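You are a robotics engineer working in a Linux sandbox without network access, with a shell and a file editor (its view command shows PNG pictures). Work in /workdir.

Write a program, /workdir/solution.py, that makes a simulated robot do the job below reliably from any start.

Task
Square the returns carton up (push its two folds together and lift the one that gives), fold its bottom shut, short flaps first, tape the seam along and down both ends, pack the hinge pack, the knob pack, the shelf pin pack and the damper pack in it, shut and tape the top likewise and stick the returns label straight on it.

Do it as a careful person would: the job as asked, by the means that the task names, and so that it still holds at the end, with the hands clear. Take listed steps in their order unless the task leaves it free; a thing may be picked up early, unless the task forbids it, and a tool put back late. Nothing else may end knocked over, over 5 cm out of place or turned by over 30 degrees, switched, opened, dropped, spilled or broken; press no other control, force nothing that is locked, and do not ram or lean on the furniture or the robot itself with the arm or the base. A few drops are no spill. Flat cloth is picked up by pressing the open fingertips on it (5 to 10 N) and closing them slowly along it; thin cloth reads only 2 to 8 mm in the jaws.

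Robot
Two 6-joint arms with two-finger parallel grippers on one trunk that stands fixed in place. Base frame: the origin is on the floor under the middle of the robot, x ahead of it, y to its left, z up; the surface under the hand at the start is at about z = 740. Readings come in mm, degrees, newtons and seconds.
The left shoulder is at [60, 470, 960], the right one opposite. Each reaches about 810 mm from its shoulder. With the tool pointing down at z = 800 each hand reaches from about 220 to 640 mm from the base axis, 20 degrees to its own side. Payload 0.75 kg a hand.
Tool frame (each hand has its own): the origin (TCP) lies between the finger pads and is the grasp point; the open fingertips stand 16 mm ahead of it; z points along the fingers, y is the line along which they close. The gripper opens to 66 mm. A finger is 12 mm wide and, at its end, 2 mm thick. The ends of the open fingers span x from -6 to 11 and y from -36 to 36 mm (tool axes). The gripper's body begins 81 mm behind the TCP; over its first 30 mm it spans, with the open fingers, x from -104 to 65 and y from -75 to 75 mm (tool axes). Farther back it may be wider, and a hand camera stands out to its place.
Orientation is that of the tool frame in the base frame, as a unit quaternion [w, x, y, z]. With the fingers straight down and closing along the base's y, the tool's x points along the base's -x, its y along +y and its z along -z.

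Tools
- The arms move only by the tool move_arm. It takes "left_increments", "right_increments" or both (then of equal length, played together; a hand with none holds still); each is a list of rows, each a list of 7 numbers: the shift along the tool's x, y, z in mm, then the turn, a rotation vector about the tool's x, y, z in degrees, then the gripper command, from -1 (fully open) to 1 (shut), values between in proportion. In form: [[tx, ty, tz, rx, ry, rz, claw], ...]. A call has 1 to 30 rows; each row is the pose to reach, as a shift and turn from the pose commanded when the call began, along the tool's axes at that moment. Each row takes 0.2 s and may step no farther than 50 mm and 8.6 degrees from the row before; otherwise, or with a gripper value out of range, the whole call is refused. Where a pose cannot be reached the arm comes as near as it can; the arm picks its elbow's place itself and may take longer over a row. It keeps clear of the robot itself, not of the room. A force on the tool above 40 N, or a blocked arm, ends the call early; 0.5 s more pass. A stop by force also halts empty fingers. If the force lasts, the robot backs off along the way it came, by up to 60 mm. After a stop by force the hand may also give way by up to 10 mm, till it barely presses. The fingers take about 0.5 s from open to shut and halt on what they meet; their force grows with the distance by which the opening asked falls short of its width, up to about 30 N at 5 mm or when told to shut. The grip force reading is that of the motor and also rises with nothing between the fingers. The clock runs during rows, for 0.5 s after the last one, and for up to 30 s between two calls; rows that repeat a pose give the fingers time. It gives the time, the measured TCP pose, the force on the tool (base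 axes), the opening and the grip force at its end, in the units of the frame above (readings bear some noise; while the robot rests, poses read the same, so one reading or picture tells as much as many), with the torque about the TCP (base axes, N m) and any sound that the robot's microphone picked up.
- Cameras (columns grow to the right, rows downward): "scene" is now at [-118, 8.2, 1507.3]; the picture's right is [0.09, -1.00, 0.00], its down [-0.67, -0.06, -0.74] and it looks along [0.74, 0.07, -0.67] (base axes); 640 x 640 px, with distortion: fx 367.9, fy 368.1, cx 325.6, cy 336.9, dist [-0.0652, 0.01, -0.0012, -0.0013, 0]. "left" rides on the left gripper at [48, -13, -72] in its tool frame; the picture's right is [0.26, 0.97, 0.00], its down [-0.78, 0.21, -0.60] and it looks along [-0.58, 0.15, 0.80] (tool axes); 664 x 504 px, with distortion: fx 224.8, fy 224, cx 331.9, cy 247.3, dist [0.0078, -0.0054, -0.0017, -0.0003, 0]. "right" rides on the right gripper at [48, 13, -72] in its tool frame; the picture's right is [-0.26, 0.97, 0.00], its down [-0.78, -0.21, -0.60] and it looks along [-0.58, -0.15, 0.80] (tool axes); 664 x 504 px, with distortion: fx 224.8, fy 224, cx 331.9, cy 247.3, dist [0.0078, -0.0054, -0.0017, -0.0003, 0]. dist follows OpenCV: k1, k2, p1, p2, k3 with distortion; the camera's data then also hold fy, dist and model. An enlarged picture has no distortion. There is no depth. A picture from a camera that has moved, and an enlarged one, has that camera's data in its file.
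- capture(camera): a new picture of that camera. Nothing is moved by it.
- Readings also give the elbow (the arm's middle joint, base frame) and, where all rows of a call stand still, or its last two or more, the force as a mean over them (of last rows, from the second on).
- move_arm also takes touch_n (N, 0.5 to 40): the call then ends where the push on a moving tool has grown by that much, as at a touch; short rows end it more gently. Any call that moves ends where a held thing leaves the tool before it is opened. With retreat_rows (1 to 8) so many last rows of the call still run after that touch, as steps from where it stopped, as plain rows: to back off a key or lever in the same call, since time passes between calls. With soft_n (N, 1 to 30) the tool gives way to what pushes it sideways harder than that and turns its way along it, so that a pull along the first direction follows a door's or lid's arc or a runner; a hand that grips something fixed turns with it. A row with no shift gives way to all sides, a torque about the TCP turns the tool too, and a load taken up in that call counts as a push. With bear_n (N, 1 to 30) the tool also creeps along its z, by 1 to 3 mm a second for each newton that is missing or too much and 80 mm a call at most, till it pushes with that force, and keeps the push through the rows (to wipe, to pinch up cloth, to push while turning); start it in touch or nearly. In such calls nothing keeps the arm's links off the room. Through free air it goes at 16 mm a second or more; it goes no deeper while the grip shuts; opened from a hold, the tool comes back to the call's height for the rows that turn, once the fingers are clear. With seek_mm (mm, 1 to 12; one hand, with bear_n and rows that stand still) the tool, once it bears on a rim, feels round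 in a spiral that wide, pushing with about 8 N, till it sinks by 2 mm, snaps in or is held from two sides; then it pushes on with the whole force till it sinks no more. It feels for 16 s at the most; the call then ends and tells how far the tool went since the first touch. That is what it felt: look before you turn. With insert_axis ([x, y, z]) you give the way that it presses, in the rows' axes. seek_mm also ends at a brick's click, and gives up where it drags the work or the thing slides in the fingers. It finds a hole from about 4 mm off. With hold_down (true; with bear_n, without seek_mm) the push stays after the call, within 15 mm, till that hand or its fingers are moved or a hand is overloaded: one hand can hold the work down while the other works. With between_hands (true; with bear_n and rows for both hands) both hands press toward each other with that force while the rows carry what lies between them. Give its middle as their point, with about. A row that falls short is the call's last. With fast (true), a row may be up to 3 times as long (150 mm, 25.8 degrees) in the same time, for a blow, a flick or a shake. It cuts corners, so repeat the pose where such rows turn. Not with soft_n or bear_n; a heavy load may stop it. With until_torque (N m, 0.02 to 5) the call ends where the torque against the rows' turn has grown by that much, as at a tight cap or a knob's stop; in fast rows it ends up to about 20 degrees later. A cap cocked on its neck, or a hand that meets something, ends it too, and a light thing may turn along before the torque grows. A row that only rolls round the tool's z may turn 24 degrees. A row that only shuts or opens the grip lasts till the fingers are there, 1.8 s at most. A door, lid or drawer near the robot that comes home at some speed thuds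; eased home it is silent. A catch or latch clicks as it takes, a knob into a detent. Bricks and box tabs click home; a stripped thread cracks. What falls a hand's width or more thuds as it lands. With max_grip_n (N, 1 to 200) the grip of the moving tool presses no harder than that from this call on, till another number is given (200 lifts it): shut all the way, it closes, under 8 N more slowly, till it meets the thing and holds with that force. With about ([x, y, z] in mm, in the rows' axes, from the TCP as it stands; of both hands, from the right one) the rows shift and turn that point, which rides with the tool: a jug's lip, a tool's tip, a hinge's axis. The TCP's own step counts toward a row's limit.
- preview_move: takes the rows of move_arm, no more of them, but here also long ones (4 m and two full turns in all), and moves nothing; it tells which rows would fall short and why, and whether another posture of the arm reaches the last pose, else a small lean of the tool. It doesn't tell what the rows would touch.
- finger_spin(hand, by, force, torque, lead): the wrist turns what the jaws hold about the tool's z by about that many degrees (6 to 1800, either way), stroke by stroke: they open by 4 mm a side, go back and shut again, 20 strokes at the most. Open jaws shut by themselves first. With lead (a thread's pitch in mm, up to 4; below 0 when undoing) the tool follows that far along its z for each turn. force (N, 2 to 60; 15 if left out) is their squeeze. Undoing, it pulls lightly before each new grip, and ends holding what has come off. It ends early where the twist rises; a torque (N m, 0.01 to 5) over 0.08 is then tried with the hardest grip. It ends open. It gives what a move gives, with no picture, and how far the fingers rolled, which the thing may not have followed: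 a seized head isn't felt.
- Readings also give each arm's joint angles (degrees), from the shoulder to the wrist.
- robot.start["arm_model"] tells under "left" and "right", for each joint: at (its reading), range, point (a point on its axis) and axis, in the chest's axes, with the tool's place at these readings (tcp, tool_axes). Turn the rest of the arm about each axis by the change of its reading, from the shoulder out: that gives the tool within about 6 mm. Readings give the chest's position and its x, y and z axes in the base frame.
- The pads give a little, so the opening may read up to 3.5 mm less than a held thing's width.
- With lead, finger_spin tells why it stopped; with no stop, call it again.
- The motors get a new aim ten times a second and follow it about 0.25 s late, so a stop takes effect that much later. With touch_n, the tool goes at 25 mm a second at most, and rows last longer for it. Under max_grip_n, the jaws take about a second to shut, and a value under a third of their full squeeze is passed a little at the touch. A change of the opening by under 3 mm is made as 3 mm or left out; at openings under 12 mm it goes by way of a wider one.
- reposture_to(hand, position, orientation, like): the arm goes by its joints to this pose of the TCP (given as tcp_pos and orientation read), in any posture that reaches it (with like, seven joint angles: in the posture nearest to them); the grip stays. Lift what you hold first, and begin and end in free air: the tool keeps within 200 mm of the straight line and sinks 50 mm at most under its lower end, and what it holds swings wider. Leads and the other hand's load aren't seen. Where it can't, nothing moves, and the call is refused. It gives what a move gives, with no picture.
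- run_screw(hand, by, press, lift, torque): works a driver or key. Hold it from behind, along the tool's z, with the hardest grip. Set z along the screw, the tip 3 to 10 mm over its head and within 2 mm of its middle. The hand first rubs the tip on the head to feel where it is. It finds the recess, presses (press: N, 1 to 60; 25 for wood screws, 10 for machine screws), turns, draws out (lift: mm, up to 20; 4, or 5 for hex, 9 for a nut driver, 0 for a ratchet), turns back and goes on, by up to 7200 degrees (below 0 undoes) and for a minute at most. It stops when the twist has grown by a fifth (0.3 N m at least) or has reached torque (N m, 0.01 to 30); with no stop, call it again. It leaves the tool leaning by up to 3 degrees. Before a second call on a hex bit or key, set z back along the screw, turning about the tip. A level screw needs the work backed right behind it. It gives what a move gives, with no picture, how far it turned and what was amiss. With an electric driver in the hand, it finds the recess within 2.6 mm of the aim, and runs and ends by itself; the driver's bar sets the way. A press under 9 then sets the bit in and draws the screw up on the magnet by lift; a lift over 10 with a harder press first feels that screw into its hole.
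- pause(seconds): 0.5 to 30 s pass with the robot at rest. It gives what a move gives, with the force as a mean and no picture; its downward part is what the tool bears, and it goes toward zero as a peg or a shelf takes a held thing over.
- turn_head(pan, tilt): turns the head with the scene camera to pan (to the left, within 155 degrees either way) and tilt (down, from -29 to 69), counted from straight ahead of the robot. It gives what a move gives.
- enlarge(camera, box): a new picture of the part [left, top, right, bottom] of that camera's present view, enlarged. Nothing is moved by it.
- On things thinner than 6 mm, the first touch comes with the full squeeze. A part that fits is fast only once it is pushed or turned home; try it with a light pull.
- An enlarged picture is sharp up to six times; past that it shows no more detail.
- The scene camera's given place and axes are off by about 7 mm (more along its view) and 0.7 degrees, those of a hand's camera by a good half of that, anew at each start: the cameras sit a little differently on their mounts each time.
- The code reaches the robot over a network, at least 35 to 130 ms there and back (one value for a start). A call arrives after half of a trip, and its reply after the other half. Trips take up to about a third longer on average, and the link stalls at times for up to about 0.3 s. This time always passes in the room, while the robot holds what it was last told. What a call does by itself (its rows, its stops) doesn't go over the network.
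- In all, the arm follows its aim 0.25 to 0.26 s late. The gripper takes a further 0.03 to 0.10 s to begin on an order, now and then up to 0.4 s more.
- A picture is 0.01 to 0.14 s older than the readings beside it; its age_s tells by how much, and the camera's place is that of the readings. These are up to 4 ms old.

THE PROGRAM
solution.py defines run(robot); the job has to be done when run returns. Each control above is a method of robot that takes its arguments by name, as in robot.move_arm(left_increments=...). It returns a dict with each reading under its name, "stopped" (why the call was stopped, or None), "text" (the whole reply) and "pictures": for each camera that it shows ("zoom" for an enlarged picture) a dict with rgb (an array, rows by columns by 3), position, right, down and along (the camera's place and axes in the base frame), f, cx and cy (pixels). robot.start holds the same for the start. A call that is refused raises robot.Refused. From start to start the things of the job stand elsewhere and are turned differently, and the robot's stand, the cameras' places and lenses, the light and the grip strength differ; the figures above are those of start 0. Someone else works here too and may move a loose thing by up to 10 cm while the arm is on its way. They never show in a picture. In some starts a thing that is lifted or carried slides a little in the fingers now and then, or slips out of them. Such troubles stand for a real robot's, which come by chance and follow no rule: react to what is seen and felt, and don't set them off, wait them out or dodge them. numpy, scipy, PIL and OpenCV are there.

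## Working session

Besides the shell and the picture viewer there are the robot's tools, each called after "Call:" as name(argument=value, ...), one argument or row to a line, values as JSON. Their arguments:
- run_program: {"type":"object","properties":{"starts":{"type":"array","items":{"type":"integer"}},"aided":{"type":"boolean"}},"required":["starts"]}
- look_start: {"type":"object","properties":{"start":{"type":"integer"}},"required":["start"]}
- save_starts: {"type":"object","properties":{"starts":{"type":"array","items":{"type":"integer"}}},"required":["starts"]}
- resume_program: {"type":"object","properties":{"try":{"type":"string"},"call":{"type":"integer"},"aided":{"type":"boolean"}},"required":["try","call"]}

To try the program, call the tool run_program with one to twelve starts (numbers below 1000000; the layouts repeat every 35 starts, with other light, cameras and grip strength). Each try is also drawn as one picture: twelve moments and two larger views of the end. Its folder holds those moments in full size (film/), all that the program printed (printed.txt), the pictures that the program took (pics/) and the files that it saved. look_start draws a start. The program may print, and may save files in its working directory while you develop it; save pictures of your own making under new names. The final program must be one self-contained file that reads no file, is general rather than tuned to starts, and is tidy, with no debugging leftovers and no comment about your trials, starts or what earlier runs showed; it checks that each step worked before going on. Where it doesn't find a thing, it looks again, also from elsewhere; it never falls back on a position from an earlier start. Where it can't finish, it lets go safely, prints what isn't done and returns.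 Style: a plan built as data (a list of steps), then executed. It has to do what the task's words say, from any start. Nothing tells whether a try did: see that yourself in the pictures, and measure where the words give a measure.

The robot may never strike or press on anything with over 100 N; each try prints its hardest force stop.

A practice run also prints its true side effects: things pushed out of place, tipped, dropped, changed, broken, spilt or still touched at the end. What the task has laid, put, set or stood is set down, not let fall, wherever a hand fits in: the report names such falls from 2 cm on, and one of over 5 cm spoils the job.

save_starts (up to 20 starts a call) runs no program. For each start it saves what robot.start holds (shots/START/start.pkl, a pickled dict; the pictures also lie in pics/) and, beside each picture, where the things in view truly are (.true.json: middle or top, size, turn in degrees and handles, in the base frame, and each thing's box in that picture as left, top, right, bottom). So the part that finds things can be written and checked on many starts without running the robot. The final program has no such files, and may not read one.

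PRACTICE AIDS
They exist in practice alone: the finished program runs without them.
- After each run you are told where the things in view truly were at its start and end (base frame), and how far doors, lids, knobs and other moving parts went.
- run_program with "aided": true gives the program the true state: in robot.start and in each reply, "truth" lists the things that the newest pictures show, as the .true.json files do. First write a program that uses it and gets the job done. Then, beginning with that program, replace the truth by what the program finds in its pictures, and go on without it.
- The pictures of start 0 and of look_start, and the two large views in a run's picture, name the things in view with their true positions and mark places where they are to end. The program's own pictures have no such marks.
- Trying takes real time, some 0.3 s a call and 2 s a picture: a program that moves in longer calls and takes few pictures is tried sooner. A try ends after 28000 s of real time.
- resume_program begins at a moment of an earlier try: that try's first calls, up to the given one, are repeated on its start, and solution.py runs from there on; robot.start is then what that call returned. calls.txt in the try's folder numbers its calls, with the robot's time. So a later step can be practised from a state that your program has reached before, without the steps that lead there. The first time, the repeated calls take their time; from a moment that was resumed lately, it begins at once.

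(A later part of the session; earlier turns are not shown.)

View /workdir/runs/080_start215/film.png

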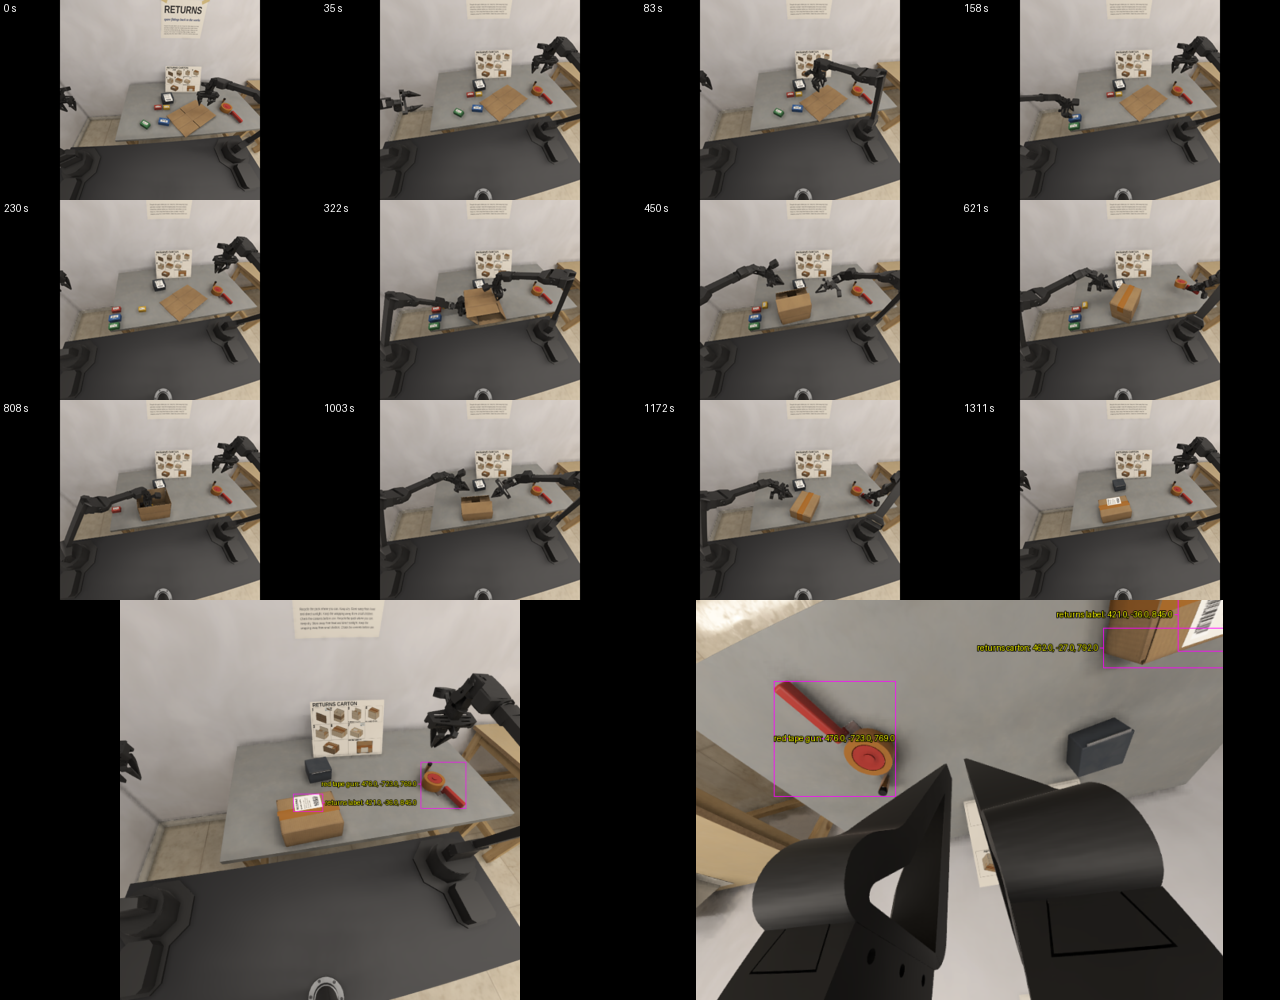

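```bash
cd /workdir && cat prog/90_plan.py prog/00_geometry.py
```

```text
# ------------------------------------------------------------------ the plan

def clear_hands(job):
    """Puts down what the hands hold and takes the arms out of the way."""
    rig = job.rig
    for hand, arm in rig.arms.items():
        name, hold = job.held.get(hand, (None, None))
        if name != "label" and rig.width(hand) < 10:
            job.note_empty(hand)
        if hand not in job.held and rig.clearance(hand, arm.goal)[0] < 25:
            opening = max(arm.opening, min(rig.width(hand) + 14, OPEN))
            for back, up in ((40, 25), (40, 0), (15, 40)):
                with suppress(Unreachable):
                    rig.move(speed=80, opening=opening, **{hand: arm.target - back * arm.target.R[:, 2] + up * Z})
                    break
    for hand, (name, hold) in list(job.held.items()):
        if name == "tape gun":
            put_gun_back(job)
        elif name in PACKS:
            rig.travel(hand, job.places[name] @ hold + 60 * Z)
            set_down(job, hand, job.places[name])
    for hand in HANDS:
        rig.travel(hand, REST)
        rig.relax(hand)


def look_again(job):
    """Finds the things anew, as they may have slipped or been moved; a pack may have fallen into the carton."""
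    if not job.spots:
        return
    carton = job.carton
    if carton.lying:
        job.see_carton(carton, carton.but(corner=FLAT), carton.but(corner=50), Carton(job.spots["bench"]))
    else:
        job.see_carton(carton, *(carton.but(upper=folds) for folds in FOLDS))
    is_open = job.carton.lower and len(job.packed) < len(PACKS)
    for name in ["tape gun", *PACKS]:
        if name not in job.packed and not (is_open and name in PACKS and is_in_carton(job, name)):
            job.find(name)


def closing(end):
    """The steps that shut and tape the end of the carton that is up."""
    return [
        (f"fold the short flaps of the {end} in", fold_short_flaps),
        (f"fold the far long flap of the {end} over them", crease_long_flap, FAR),
        (f"fold the near long flap of the {end} over them", crease_long_flap, NEAR),
        (f"press the {end} shut", press_long_flaps),
        (f"turn the {end}'s seam toward the tape gun", shove, "taping"),
        (f"tape the {end}", tape),
    ]


PLAN = [  # what is done, the function that does and checks it, and its arguments
    ("look the table over", survey),
    ("make room for the carton", make_room),
    ("draw the flat carton within reach", draw_near),
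    ("square the carton up", square_up),
    ("stand it bottom up", stand_up),
    *closing("bottom"),
    ("slide it to where it can be turned over", shove, "turning"),
    ("turn it upright", turn_over),
    *[(f"pack the {name}", pack, name) for name in PACKS],
    *closing("top"),
    ("stick the label on", stick_label),
    ("take the hands away", clear_hands),
]
ATTEMPTS = 6


def carry_out(job, title, action, *arguments):
    """Does one step; after trouble of any kind it lets go, looks and does it anew.  Tells whether it worked."""
    for attempt in range(ATTEMPTS):
        job.again, job.rig.reserve = attempt > 0, max(10 - 2 * attempt, 4)
        try:
            action(job, *arguments)
            return True
        except Exception as trouble:
            print(f"{title}: {trouble}")
        try:
            clear_hands(job)
            look_again(job)
        except Exception as trouble:
            print(f"letting go: {trouble}")
    return False


def run(robot):
    job = Job(robot)
    for number, step in enumerate(PLAN):
        if not carry_out(job, *step):
            print("Not done:", "; ".join(title for title, *_ in PLAN[number:]))
            return
    print("Done.")
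"""Erects, tapes, packs, closes and labels a returns carton with two soft arms.

Lengths are in mm, angles in degrees and forces in N; places are in the base
frame unless a name says otherwise.  The job is the list of steps in PLAN, at
the end of the file.
"""
from contextlib import suppress
from functools import partial
from itertools import chain, product

import cv2
import numpy as np
from scipy.ndimage import binary_fill_holes
from scipy.optimize import least_squares
from scipy.spatial.transform import Rotation


class Trouble(Exception):
    """A step did not have the effect that it should have."""


class Unreachable(Trouble):
    """An arm cannot take a pose, or finds no clear way to it."""


# ------------------------------------------------------------------ geometry

X, Y, Z = np.eye(3)
TABLE = 740.0
CUBE = np.array([(x, y, z) for x in (-.5, .5) for y in (-.5, .5) for z in (-.5, .5)])


def vec(*numbers):
    return np.array(numbers, float)


def norm(v):
    return np.linalg.norm(v, axis=-1)


def unit(v):
    return np.asarray(v, float) / norm(v)


def sin(degrees):
    return np.sin(np.radians(degrees))


def cos(degrees):
    return np.cos(np.radians(degrees))


def angle_of(x, y):
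    return np.degrees(np.arctan2(y, x))


def wrap(degrees, period=360):
    return (degrees + period / 2) % period - period / 2


def turn(rotation_vector):
    """Rotation matrix of a rotation vector."""
    return cv2.Rodrigues(np.radians(np.asarray(rotation_vector, float)))[0]


def turn_of(matrix):
    """Rotation vector of a rotation matrix."""
    return np.degrees(Rotation.from_matrix(matrix).as_rotvec())


def axes(z, x=None, y=None):
    """Rotation matrix with this z axis, and its x or y axis as near as can be to the one given."""
    z = unit(z)
    x = unit(np.cross(np.cross(z, x) if y is None else y, z))
    return np.column_stack([x, np.cross(z, x), z])


class Pose:
    """A place p and a rotation R.  pose @ other chains poses, pose @ points maps points."""

    def __init__(self, p=(0, 0, 0), R=np.eye(3)):
        self.p, self.R = np.array(p, float), np.array(R, float)

    def __matmul__(self, other):
        if isinstance(other, Pose):
            return Pose(self @ other.p, self.R @ other.R)
        return self.p + np.asarray(other, float) @ self.R.T

    def __add__(self, shift):
        return Pose(self.p + shift, self.R)

    def __sub__(self, shift):
        return Pose(self.p - shift, self.R)

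    @property
    def inverse(self):
        return Pose(-self.p @ self.R, self.R.T)

    @property
    def yaw(self):
        return angle_of(*self.R[:2, 0])

    def nudged(self, change):
        """Shifted by change[:3] and turned by change[3:], in its own axes."""
        return self @ Pose(change[:3], turn(change[3:]))

    def slid(self, change):
        """Shifted by change[:2] over the table and turned by change[2] about the vertical."""
        return Pose(self.p + (change[0], change[1], 0), turn(change[2] * Z) @ self.R)

    def swung(self, rotation_vector, about):
        """Turned about an axis through the point `about`."""
        R = turn(rotation_vector)
        return Pose(about + R @ (self.p - about), R @ self.R)

    def toward(self, other, share):
        return Pose(self.p + share * (other.p - self.p), self.R @ turn(share * turn_of(self.R.T @ other.R)))


def placing(point, at, R):
    """The pose with rotation R that brings its own `point` to the place `at`."""
    return Pose(np.asarray(at, float) - R @ np.asarray(point, float), R)


def apart(one, other, period=360):
    """How far two poses on the table differ: the shift, plus 1 mm for each degree of turn."""
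    return norm((one.p - other.p)[:2]) + abs(wrap(one.yaw - other.yaw, period))


def block(centre, size):
    """Corners of a box."""
    return np.asarray(centre, float) + CUBE * size


def drum(centre, radius, height, sides=24):
    """Corners of a prism that stands for an upright cylinder."""
    around = np.arange(sides) * 360 / sides
    rim = radius * np.column_stack([cos(around), sin(around), 0 * around])
    return np.asarray(centre, float) + np.vstack([rim - Z * height / 2, rim + Z * height / 2])


def box_distance(box, points):
    """Signed distance of points from a box, given as (pose of its middle, size)."""
    pose, size = box
    beyond = np.abs((points - pose.p) @ pose.R) - np.asarray(size) / 2
    return norm(np.maximum(beyond, 0)) + np.minimum(beyond.max(-1), 0)


def gap_to(boxes, points):
    return min((box_distance(box, points).min() for box in boxes), default=np.inf)
```

```bash
cd /workdir && cat prog/10_arm.py prog/20_vision.py prog/30_things.py
```

```text
# ---------------------------------------------------------------------- arms

HANDS = ("left", "right")
OPEN = 66.0
TIP = vec(3, 0, 15.5)  # the end of the shut fingers, in the tool frame
LINKS = [vec(0, 0, 0), vec(59.55, 0, 300), vec(0, 0, 200), vec(0, 0, 100), vec(0, 0, 104.7), vec(0, 0, 95.1)]
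LIMITS = np.array([(-175, 175), (-104, 70), (16, 178), (-175, 175), (-105, 126), (-175, 175)], float)
LINK_WEIGHTS = [(1, vec(21, 0, 226), 7.7), (2, vec(0, 0, 106), 3.1), (3, vec(0, 0, 51), 4.0),
                (4, vec(0, 0, 47), 1.1), (5, vec(-12, 0, -15), 5.9)]
STIFFNESS = vec(1.08, 4.7, 4.0, 1.35, 1.5, 0.5)  # N m for each degree that a joint is off its aim
NOTHING = np.zeros((0, 4))
REST = vec(0, -15, 95, 0, 90, 0)  # a posture that leaves the table free


def other_hand(hand):
    return HANDS[hand == "left"]


def joint_turns(axis, degrees):
    """Rotation matrices about the y or z axis for an array of angles."""
    i, j = (0, 1) if axis == 2 else (2, 0)
    R = np.zeros(np.shape(degrees) + (3, 3))
    R[..., axis, axis] = 1
    R[..., i, i] = R[..., j, j] = cos(degrees)
    R[..., j, i] = sin(degrees)
    R[..., i, j] = -R[..., j, i]
    return R


class Arm:
    """One arm: its kinematics, what its readings are off by, and what it was last told.

    Joint angles are always as the motors read them; poses are where the tool truly is.
    """

    def __init__(self, name):
        self.name = name
        self.side = 1 if name == "right" else -1
        self.shoulder = vec(60, -470 * self.side, 960)
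        self.error = np.zeros(12)  # joint zeros, then shift and turn of the shoulder
        self.camera = None  # pose of the hand's camera in the tool frame
        self.joints = REST  # as last read
        self.goal = REST  # where they should be
        self.aim = REST  # what the motors were told, to get them there
        self.drift = np.zeros(6)  # the way that each joint last went, from -1 to 1
        self.effort = np.zeros(6)  # joint torques with which the tool is pressing
        self.opening, self.squeeze = OPEN, 200
        self.load = None  # (weight, its place in the tool frame)
        self.carried = NOTHING  # balls around what the hand holds, in the tool frame

    def chain(self, q):
        """Joint places (the last is the TCP), joint axes and link rotations for postures q."""
        places, joint_axes, links = [self.shoulder + 0 * q[..., :3]], [], []
        R = np.eye(3)
        for k, axis in enumerate((2, 1, 1, 2, 1, 2)):
            sign = self.side if axis == 2 else 1
            R = R @ joint_turns(axis, sign * q[..., k])
            joint_axes.append(sign * R[..., axis])
            links.append(R)
            places.append(places[-1] + R @ LINKS[k])
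        return np.array(places), np.array(joint_axes), links

    def nominal(self, q):
        places, _, links = self.chain(q)
        return Pose(places[-1], links[-1])

    def footing(self, error):
        return placing(self.shoulder, self.shoulder + error[6:9], turn(error[9:]))

    def pose_at(self, q, error=None):
        error = self.error if error is None else error
        return self.footing(error) @ self.nominal(q + error[:6])

    @property
    def pose(self):
        return self.pose_at(self.joints)

    @property
    def target(self):
        return self.pose_at(self.goal)

    def nominal_postures(self, pose):
        """The two wrist postures that give a pose; none if it is too far off."""
        wrist = pose.p - pose.R[:, 2] * (LINKS[4][2] + LINKS[5][2]) - self.shoulder
        upper, fore, span = norm(LINKS[1]), LINKS[2][2] + LINKS[3][2], norm(wrist)
        if not 20 < span < upper + fore:
            return []
        crook = angle_of(LINKS[1][2], LINKS[1][0])
        waist = angle_of(*wrist[:2])
        lift = np.degrees(np.arccos((upper ** 2 + span ** 2 - fore ** 2) / (2 * upper * span)))
        shoulder = angle_of(wrist[2], norm(wrist[:2])) - lift - crook
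        elbow = 180 + crook - np.degrees(np.arccos((upper ** 2 + fore ** 2 - span ** 2) / (2 * upper * fore)))
        M = (turn(waist * Z) @ turn((shoulder + elbow) * Y)).T @ pose.R
        roll, spin = angle_of(M[0, 2], M[1, 2]), angle_of(-M[2, 0], M[2, 1])
        bend = angle_of(M[2, 2], norm(M[:2, 2]))
        return [vec(self.side * waist, shoulder, elbow, self.side * wrap(roll + flip), sign * bend,
                    self.side * wrap(spin + flip)) for flip, sign in ((0, 1), (180, -1))]

    def postures(self, pose, margin=3):
        """The postures within the joints' ranges that bring the tool to a pose."""
        found = [q - self.error[:6] for q in self.nominal_postures(self.footing(self.error).inverse @ pose)]
        return [q for q in found if np.all((q > LIMITS[:, 0] + margin) & (q < LIMITS[:, 1] - margin))]

    def posture(self, pose, near):
        found = self.postures(pose)
        if not found:
            raise Unreachable(f"the {self.name} hand cannot reach {pose.p.round()}")
        return min(found, key=lambda q: np.abs(q - near).sum())

    def track(self, q, poses):
        """Postures, close together, that take the tool from posture q straight through the poses."""
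        way = [q]
        for pose in poses:
            start = self.pose_at(way[-1])
            count = int(max(norm(pose.p - start.p) / 12, norm(turn_of(start.R.T @ pose.R)) / 4)) + 1
            for k in range(count):
                way.append(self.posture(start.toward(pose, (k + 1) / count), way[-1]))
                if np.abs(way[-1] - way[-2]).max() > 35:
                    raise Unreachable(f"the {self.name} wrist would have to flip on the way")
        return np.array(way)

    def torques(self, q, force, at):
        """Joint torques of a force on the tool point `at`."""
        places, joint_axes, links = self.chain(q)
        return np.cross(joint_axes, places[-1] + links[-1] @ at - places[:-1]) @ force / 1000

    def lag(self, q, drift):
        """How far weight and friction keep the joints off their aim."""
        places, joint_axes, links = self.chain(q)
        own = np.zeros(6)
        for k, point, weight in LINK_WEIGHTS:
            lever = np.cross(joint_axes, places[k] + links[k] @ point - places[:-1])
            own[:k + 1] -= weight * lever[:k + 1, 2] / 1000
        extra = self.torques(q, -self.load[0] * Z, self.load[1]) if self.load else np.zeros(6)
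        sag = vec(0, .26, 0, 0, 0, 0) + vec(0, .12, .12, .75, .2, .5) * own + extra / STIFFNESS
        friction = vec(.12, .29, .1, .13, .12, .18) + vec(0, .08, .08, .15, .1, 0) * np.abs(own + extra)
        return sag - drift * friction

    def hand_balls(self, opening):
        """Balls (x, y, z, radius) that cover the hand, in the tool frame."""
        finger = [(3, 1, 11, 4.5), (2, 4, -2, 8), (0, 8, -19, 13), (0, 13, -40, 17), (0, 13, -65, 18)]
        fingers = [(x, side * (opening / 2 + y), z, r) for side in (-1, 1) for x, y, z, r in finger]
        rail = [(x, y, -98, 18) for x in (-16, 16) for y in (-52, -26, 0, 26, 52)]
        rest = [(51, 13 * self.side, -76, 14), (-79, 0, -106, 29), (-45, 0, -115, 18),
                (0, 0, -135, 30), (0, 0, -168, 32), (0, 0, -200, 40)]
        return fingers + rail + rest

    def balls(self, q, opening=None, carried=None):
        """Centres (for each posture in q) and radii of balls that cover the hand, its load and the forearm."""
        places, _, links = self.chain(np.atleast_2d(q) + self.error[:6])
        hand = np.vstack([self.hand_balls(self.opening if opening is None else opening),
                          self.carried if carried is None else carried])
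        along = np.linspace(0, .88, 8)[:, None]
        centres = np.concatenate([places[-1][:, None] + hand[:, :3] @ links[-1].transpose(0, 2, 1),
                                  places[2][:, None] * (1 - along) + places[4][:, None] * along], axis=1)
        return self.footing(self.error) @ centres, np.r_[hand[:, 3], np.full(len(along), 36)]


class Press(Pose):
    """A waypoint at which the tool's point `at` is also to press with a force."""

    def __init__(self, pose, force, at=TIP):
        super().__init__(pose.p, pose.R)
        self.force, self.at = np.asarray(force, float), at
# -------------------------------------------------------------------- vision

COLOURS = {  # hue from, hue to, saturation from, saturation to; after white balance
    "card": (24, 38, .23, .6), "tape": (22, 35, .57, 1), "brown": (20, 38, .23, 1), "warm": (-12, 36, .36, 1),
    "yellow": (37, 50, .4, 1), "red": (-12, 14, .36, 1), "green": (115, 150, .22, 1), "blue": (205, 226, .32, 1),
}


class View:
    """A picture with its camera.  Shapes are lists of convex solids, each an array of corners."""

    def __init__(self, picture, balance=None):
        frame = np.column_stack([picture["right"], picture["down"], picture["along"]])
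        self.told = self.pose = Pose(picture["position"], Rotation.from_matrix(frame).as_matrix())
        self.lens = np.array([[picture["f"], 0, picture["cx"]],
                              [0, picture.get("fy", picture["f"]), picture["cy"]], [0, 0, 1]])
        self.distortion = np.array(picture.get("dist", np.zeros(5)), float)
        self.rgb = picture["rgb"]
        self.balance = self.grey() if balance is None else balance
        even = cv2.GaussianBlur((self.rgb / self.balance / 255).astype(np.float32), (0, 0), .7)
        self.hue, self.saturation, self.value = cv2.split(cv2.cvtColor(even, cv2.COLOR_RGB2HSV))
        self.masks = {}

    def grey(self):
        """The camera's colour cast, from the many grey pixels."""
        pixels = self.rgb.reshape(-1, 3)[::7].astype(float)
        level = pixels.mean(1)
        plain = (level > 60) & (pixels.max(1) < 250) & (np.ptp(pixels, axis=1) < .3 * level)
        return np.median(pixels[plain] / level[plain, None], axis=0) if plain.sum() > 100 else np.ones(3)

    def mask(self, colour):
        """From 0 to 1 for each pixel: how far it has this colour."""
        if colour not in self.masks:
            if colour == "dark":
                found = (self.value < .27) & (self.saturation < .3) | (self.value < .1)
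            elif colour == "white":
                table = self.pixels([(x, y, TABLE) for x in range(280, 620, 15) for y in range(-600, 330, 15)])
                value = self.sample(self.value * (self.saturation < .15), table)
                found = (self.saturation < .2) & (self.value > 1.2 * np.median(np.r_[value[value > .28], .5]))
                found = binary_fill_holes(found)
            else:
                first, last, pale, deep = COLOURS[colour]
                found = (((self.hue - first) % 360 < last - first) & (self.value > .1)
                         & (self.saturation > pale) & (self.saturation <= deep))
            self.masks[colour] = cv2.GaussianBlur(found.astype(np.float32), (0, 0), .8)
        return self.masks[colour]

    def pixels(self, points):
        seen = (np.asarray(points, float) - self.pose.p) @ self.pose.R
        depth = np.maximum(seen[..., 2], 5)
        x, y = seen[..., 0] / depth, seen[..., 1] / depth
        k1, k2, p1, p2, _ = self.distortion
        r2 = np.minimum(x * x + y * y, 3.5)
        gain = 1 + k1 * r2 + k2 * r2 ** 2
        bent = np.stack([x * gain + 2 * p1 * x * y + p2 * (r2 + 2 * x * x),
                         y * gain + p1 * (r2 + 2 * y * y) + 2 * p2 * x * y], -1)
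        return bent * self.lens.diagonal()[:2] + self.lens[:2, 2]

    def on_level(self, pixels, z):
        """Where the rays through these pixels meet the level z."""
        flat = cv2.undistortPoints(np.asarray(pixels, float).reshape(-1, 1, 2), self.lens, self.distortion)[:, 0]
        rays = np.column_stack([flat, np.ones(len(flat))]) @ self.pose.R.T
        return self.pose.p + rays * (z - self.pose.p[2]) / np.minimum(rays[:, 2:], -1e-3)

    @staticmethod
    def sample(image, pixels, outside=0.0):
        grid = np.clip(pixels, -1e4, 1e4).astype(np.float32).reshape(-1, pixels.shape[-2], 2)
        values = cv2.remap(image, grid[..., 0], grid[..., 1], cv2.INTER_LINEAR, borderValue=outside)
        return values.reshape(pixels.shape[:-1])

    def silhouette(self, shape):
        image = np.zeros(self.value.shape, np.uint8)
        for solid in shape:
            corners = np.round(np.clip(self.pixels(solid), -5000, 5000) * 8).astype(np.int32)
            cv2.fillConvexPoly(image, cv2.convexHull(corners), 1, shift=3)
        return image > 0

    def outline(self, shape, step):
        """Points on a shape's outline: (the two corners they lie between, share, pixel, outward normal)."""
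        corners = np.vstack(shape)
        at, depth = self.pixels(corners), (corners - self.pose.p) @ self.pose.R[:, 2]
        hulls, rows, first = [], [], 0
        for owner, solid in enumerate(shape):
            hull = first + cv2.convexHull(at[first:first + len(solid)].astype(np.float32), returnPoints=False).ravel()
            hulls.append(hull)
            first += len(solid)
            for a, b in zip(hull, np.roll(hull, -1)):
                count = min(int(norm(at[a] - at[b]) / step + .5), 60) if depth[hull].min() > 15 else 0
                rows += [(a, b, owner, (k + .5) / count) for k in range(count)]
        rows = np.array(rows).reshape(-1, 4)
        ends, owners, share = rows[:, :2].astype(int), rows[:, 2], rows[:, 3:]
        pixel = self.pixels(corners[ends[:, 0]] * (1 - share) + corners[ends[:, 1]] * share)
        edge = at[ends[:, 1]] - at[ends[:, 0]]
        normal = edge[:, ::-1] * (1, -1) / norm(edge)[:, None]
        free = np.all((pixel > 3) & (pixel < np.array(self.value.shape[::-1]) - 4), axis=1)
        slot = 7 * self.lens[0, 0] / depth[ends].mean(1)[:, None]
        for owner, hull in enumerate(hulls):
            side = np.roll(at[hull], -1, 0) - at[hull]
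            for beyond in (.5, slot):
                ray = (pixel + normal * beyond)[:, None] - at[hull]
                free &= (owners == owner) | np.any(ray[..., 0] * side[:, 1] >= ray[..., 1] * side[:, 0], axis=1)
        return ends[free], share[free], pixel[free], normal[free]

    def match(self, shape, colour, reach, step=6):
        """A shape's outline points, moved to the nearest edge of the colour; hidden ones are left out."""
        ends, share, pixel, normal = self.outline(shape, step)
        if not len(pixel):
            return ends, share, pixel, normal
        offsets = np.arange(-reach - 3, reach + 4.)
        line = pixel[:, None] + normal[:, None] * offsets[:, None]
        inside = self.sample(self.mask(colour), line)
        hidden = self.sample(self.mask("dark"), line + 4 * normal[:, None], 1.0)
        edge = (inside[:, 1:-6] > .5) & (inside[:, 3:-4] >= .5) & (inside[:, 4:-3] < .5) & (inside[:, 7:] < .5)
        row, column = np.arange(len(pixel)), np.argmin(np.where(edge, np.abs(offsets[3:-4] + .5), 1e9), axis=1)
        good = edge[row, column] & ((hidden[row, column + 3] < .3) | (colour == "white"))
        before, after = inside[row, column + 3], inside[row, column + 4]
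        offset = offsets[column + 3] + (before - .5) / np.maximum(before - after, 1e-3)
        return ends[good], share[good], (pixel + normal * offset[:, None])[good], normal[good]

    def misfit(self, shape, match):
        """Distances in pixels between a shape's outline and the edges matched to it."""
        ends, share, pixel, normal = match
        corners = np.vstack(shape)
        return ((self.pixels(corners[ends[:, 0]] * (1 - share) + corners[ends[:, 1]] * share) - pixel) * normal).sum(1)

    def agreement(self, shape, colour):
        """From 0 to 1: how well a shape covers the patch of its colour, as far as the arms don't hide it."""
        inside = self.silhouette(shape)
        reach = int(np.sqrt(inside.sum()) / 4) + 1
        around = (cv2.dilate(inside.astype(np.uint8), np.ones((reach, reach))) > 0) & (self.mask("dark") < .5)
        seen = self.mask(colour) > .5
        return (inside & seen).sum() / max(((inside | seen) & around).sum(), inside.sum() / 2, 1)

    def shows(self, colour, points):
        """For each point, whether the picture has this colour there."""
        return self.sample(self.mask(colour), self.pixels(points)) > .5

    def blobs(self, colour, convex=False):
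        """Patches of a colour with their holes filled, the largest first."""
        found = cv2.morphologyEx((self.mask(colour) > .5).astype(np.uint8), cv2.MORPH_CLOSE, np.ones((3, 3)))
        outlines = cv2.findContours(found, cv2.RETR_EXTERNAL, cv2.CHAIN_APPROX_SIMPLE)[0]
        outlines = sorted(map(cv2.convexHull, outlines) if convex else outlines, key=cv2.contourArea, reverse=True)
        return [cv2.drawContours(np.zeros_like(found), [outline], 0, 1, -1) > 0
                for outline in outlines[:12] if cv2.contourArea(outline) > 60]


def fit_outlines(sights, spread, reaches=(16, 10, 6, 3), start=None):
    """Finds the numbers x for which the shapes lie on the edges that the pictures show.

    sights(x) lists (view, shape, colour) and may also move the views' cameras;
    spread tells how far from 0 each number is expected to be.
    Gives x, the number of edge points that fit, and how uncertain each number is.
    """
    spread = np.asarray(spread, float)
    x = np.zeros(len(spread)) if start is None else start
    for reach in reaches:
        matches = [view.match(shape, colour, reach) for view, shape, colour in sights(x)]
        scale = reach / 3

        def errors(trial):
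            gaps = [view.misfit(shape, match) for (view, shape, _), match in zip(sights(trial), matches)]
            gaps = np.concatenate(gaps) / scale
            return np.r_[np.sign(gaps) * np.sqrt(np.log1p(gaps ** 2)), trial / spread]

        result = least_squares(errors, x, x_scale=spread, max_nfev=6, method="trf")
        x = result.x
    doubt = np.sqrt(np.linalg.inv(result.jac.T @ result.jac).diagonal())
    return x, int(np.sum(np.abs(result.fun[:-len(x)]) < 1)), doubt


def moved(pose, shape):
    return [pose @ solid for solid in shape]


def find_on_table(view, shape, colour, rest, yaws, seed=None, anchor=(0, 0, 0), sign=None, last=None, sure=.6):
    """The pose of a thing that lies as `rest` does, but anywhere on the table; None if it isn't seen.

    Each patch of the colour `seed` is tried as the place of the thing's point `anchor`.
    sign(view, pose) has to hold for the pose that is found.  `last` is where the thing was last seen;
    anywhere else, shape and patch have to overlap by the share `sure`.
    """
    def refined(guess, wide):
        return guess.slid(fit_outlines(lambda x: [(view, moved(guess.slid(x), shape), colour)], (40, 40, 30),
                                       (wide, wide, wide // 2, 4, 3))[0])

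    if last:
        pose = refined(last, 30)
        if view.agreement(moved(pose, shape), colour) > .86:
            return pose
        last = pose if apart(pose, last, 180) < 35 else last
    dark, best = view.mask("dark") > .5, (.6, None)
    patches = view.blobs(colour, convex=len(shape) == 1)
    for blob in view.blobs(seed) if seed else patches:
        place = view.on_level(np.argwhere(blob).mean(0)[::-1], (rest @ anchor)[2])[0]
        if not (100 < place[0] < 800 and -900 < place[1] < 700):
            continue
        guesses = [placing(anchor, place, turn(yaw * Z) @ rest.R) for yaw in yaws] + [last] * bool(last)
        shadows = [view.silhouette(moved(guess, shape)) for guess in guesses]
        if not .15 < blob.sum() / max(shadows[0].sum(), 1) < 2.5:
            continue

        def overlap(shadow):
            seen = np.any([blob] + [p for p in patches if (p & shadow).sum() > .5 * p.sum()], axis=0)
            return (shadow & seen).sum() / ((shadow | seen).sum() - .7 * (shadow & dark & ~seen).sum())

        pose = refined(guesses[np.argmax([overlap(shadow) for shadow in shadows])],
                       int(np.clip(np.sqrt(blob.sum()) / 5, 6, 40)))
        score = overlap(view.silhouette(moved(pose, shape)))
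        if (score > best[0] and (score > sure or last and apart(pose, last, 180) < 15)
                and (not sign or sign(view, pose))):
            best = score, pose
    return best[1]
# -------------------------------------------------------------------- things

LENGTH, WIDTH, HEIGHT, CARD, FLAP = 240.0, 170.0, 101.0, 3.6, 86.5  # of the carton, inside
END, SIDE, TOP = vec(LENGTH, WIDTH, HEIGHT) / 2 + CARD  # its outer faces, from its middle
FLAT = 2.0  # the angle between the walls of the flat carton
LYING = axes(-X, x=-Y)  # on a long wall, with its bottom toward the robot

PACKS = {  # colour, size
    "hinge pack": ("blue", vec(95, 55, 38)),
    "knob pack": ("green", vec(80, 50, 36)),
    "shelf pin pack": ("yellow", vec(65, 45, 30)),
    "damper pack": ("red", vec(75, 45, 32)),
}

# The gun's frame: origin in the roller's middle, x from the handle to the nose, z along the roller.
ROLLER, ROLL = 12.0, 54.3  # radii
ROLL_AT, HANDLE_AT, HANDLE = vec(-105, 58.3, 0), vec(-230, 31.5, 0), vec(129.4, 20.4, 30.6)
GUN_SHAPE = [np.vstack([block(HANDLE_AT, HANDLE - 5 * (1 - e)) for e in np.eye(3)]), drum(ROLL_AT, ROLL, 48)]
GUN_REDS = [GUN_SHAPE[0], drum(ROLL_AT + 24 * Z, 37, 1)]  # the handle and the roll's core
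GUN_LEVEL = TABLE + 29

LABEL = vec(114, 76, .4)  # its x runs from the free end into the feeder
LABEL_SHAPE = [block((0, 0, 0), LABEL)]
LABEL_LEVEL = TABLE + 75

FINGER = np.array([(-1.4, 0, 15.2), (8, 0, 15.2), (-1.4, 2, 15.2), (8, 2, 15.2),
                   (-14.3, 3.2, -22), (12, 3.2, -22), (-10, 17.6, -22), (15.8, 17.6, -22)]) + Y * OPEN / 2

FURNITURE = {
    "table": [(Pose((600, 0, TABLE - 100)), (1200, 2400, 200))],
    "stand": [(Pose((-117, 0, 773)), (600, 1240, 116))] + [(Pose((40, y, 880)), (190, 170, 200)) for y in (470, -470)],
}


class Carton:
    """The carton as it lies or stands on the table.

    Its frame has the origin in the middle, x along the long walls and z toward the end that is worked on.
    `corner` is the angle between its walls.  `upper` holds the angles of the flaps at that end, going
    round from the one at -y, and `lower` that of all the others; a flap's angle is 90 when it is shut.
    """

    def __init__(self, pose, corner=90.0, upper=0.0, lower=0.0):
        self.corner, self.upper, self.lower = corner, upper + np.zeros(4), lower
        self.lying = bool(pose.R[2, 2] < .5)
        height = CARD + WIDTH / 2 * sin(corner) if self.lying else HEIGHT / 2 + (CARD if lower else FLAP) - .8
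        self.pose = Pose((*pose.p[:2], TABLE + height), pose.R)

    def but(self, **changes):
        return Carton(**{**dict(pose=self.pose, corner=self.corner, upper=self.upper, lower=self.lower), **changes})

    def changed(self, change):
        return Carton(self.pose.slid(change[:3]), self.corner + change[3], self.upper + change[4:], self.lower)

    @property
    def plates(self):
        """Walls and flaps as boxes."""
        slant = vec(cos(self.corner), sin(self.corner), 0)
        folds = [(a * LENGTH * X + b * WIDTH * slant) / 2 for a, b in ((-1, -1), (1, -1), (1, 1), (-1, 1))]
        plates = []
        for k, (start, end) in enumerate(zip(folds, folds[1:] + folds[:1])):
            wall = self.pose @ Pose((start + end) / 2, turn(angle_of(*(end - start)[:2]) * Z)) @ Pose(-Y * CARD / 2)
            length, height = norm(end - start), HEIGHT - 2 * CARD * (k % 2)
            plates.append((wall, (length, CARD, height)))
            for up, fold in ((1, self.upper[k]), (-1, self.lower)):
                hinge = wall @ Pose(up * Z * height / 2, turn(-up * fold * X))
                plates.append((hinge @ Pose(up * Z * FLAP / 2), (length - 6, CARD, FLAP)))
        return plates

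    @property
    def shape(self):
        return [pose @ (CUBE * size) for pose, size in self.plates]

    def fitted(self, views):
        """The carton nearest to this one that has the outline which the views show."""
        flaps = np.where(self.lying | (self.upper > 85), .5, 20)
        spread = np.r_[25, 25, 12, .2 if self.corner < 5 else 12 if self.lying else 5, flaps]
        return self.changed(fit_outlines(lambda x: [(view, self.changed(x).shape, "brown") for view in views],
                                         spread, (24, 14, 7, 3))[0])

    def sought(self, view):
        """A carton like this one, wherever in the view it is; None if there is none."""
        pose = find_on_table(view, moved(self.pose.inverse, self.shape), "brown", self.pose, range(-80, 81, 10))
        return pose and self.but(pose=pose)


def has_handle(view, gun):
    return view.shows("warm", gun @ [HANDLE_AT + (x, 0, 8) for x in range(-50, 51, 10)]).mean() > .5


def lies_on_feeder(view, label):
    return view.sample(view.value, view.pixels(label @ [(10, -49, 0), (10, 49, 0), (71, 0, 0)]), 1.0).max() < .42


LOOKS = {  # how find_on_table knows each thing
    **{name: dict(shape=[block((0, 0, 0), size)], colour=colour, rest=Pose(Z * (TABLE + size[2] / 2)),
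                  yaws=range(0, 180, 15)) for name, (colour, size) in PACKS.items()},
    "tape gun": dict(shape=GUN_SHAPE, colour="warm", rest=Pose(Z * GUN_LEVEL), yaws=range(0, 360, 8),
                     seed="tape", anchor=ROLL_AT, sign=has_handle),
    "label": dict(shape=LABEL_SHAPE, colour="white", rest=Pose(Z * LABEL_LEVEL), yaws=range(-75, 76, 15),
                  sign=lies_on_feeder),
}

BULKS = {  # boxes (middle, size) that cover each thing, in its own frame
    "tape gun": [(ROLL_AT, (104, 52, 54)), (ROLL_AT, (52, 104, 54)), (ROLL_AT, (82, 82, 54)),
                 (HANDLE_AT, HANDLE), ((-25, 12, 0), (80, 52, 54))],
    "label": [((26, 0, -37.5), (122, 122, 76)), ((0, 0, -3), (116, 80, 8))],
    **{name: [((0, 0, 0), size)] for name, (_, size) in PACKS.items()},
}

LOADS = {  # for each thing that is carried: its weight, where that acts, and balls (x, y, z, radius) that cover it
    "tape gun": (4, vec(-120, 50, 0), np.array(
        [(0, 0, z, 15) for z in (-15, 0, 15)] + [(-30, 15, z, 22) for z in (-9, 9)]
        + [(*(ROLL_AT + 28 * vec(cos(a), sin(a), 0)), 30) for a in range(0, 360, 60)]
        + [(x, 33, 0, 19) for x in range(-280, -160, 28)])),
    "label": (0, vec(0, 0, 0), np.array([(x, y, z, 8) for x, z in ((-48, 0), (-8, -30), (30, -66))
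                                         for y in (-32, 32)])),
    **{name: (1.2, vec(0, 0, 0), np.array([(*(size * (x, y, z)), 0) for x in (-.5, 0, .5) for y in (-.5, 0, .5)
                                           for z in (-.5, .5)])) for name, (_, size) in PACKS.items()},
}
```

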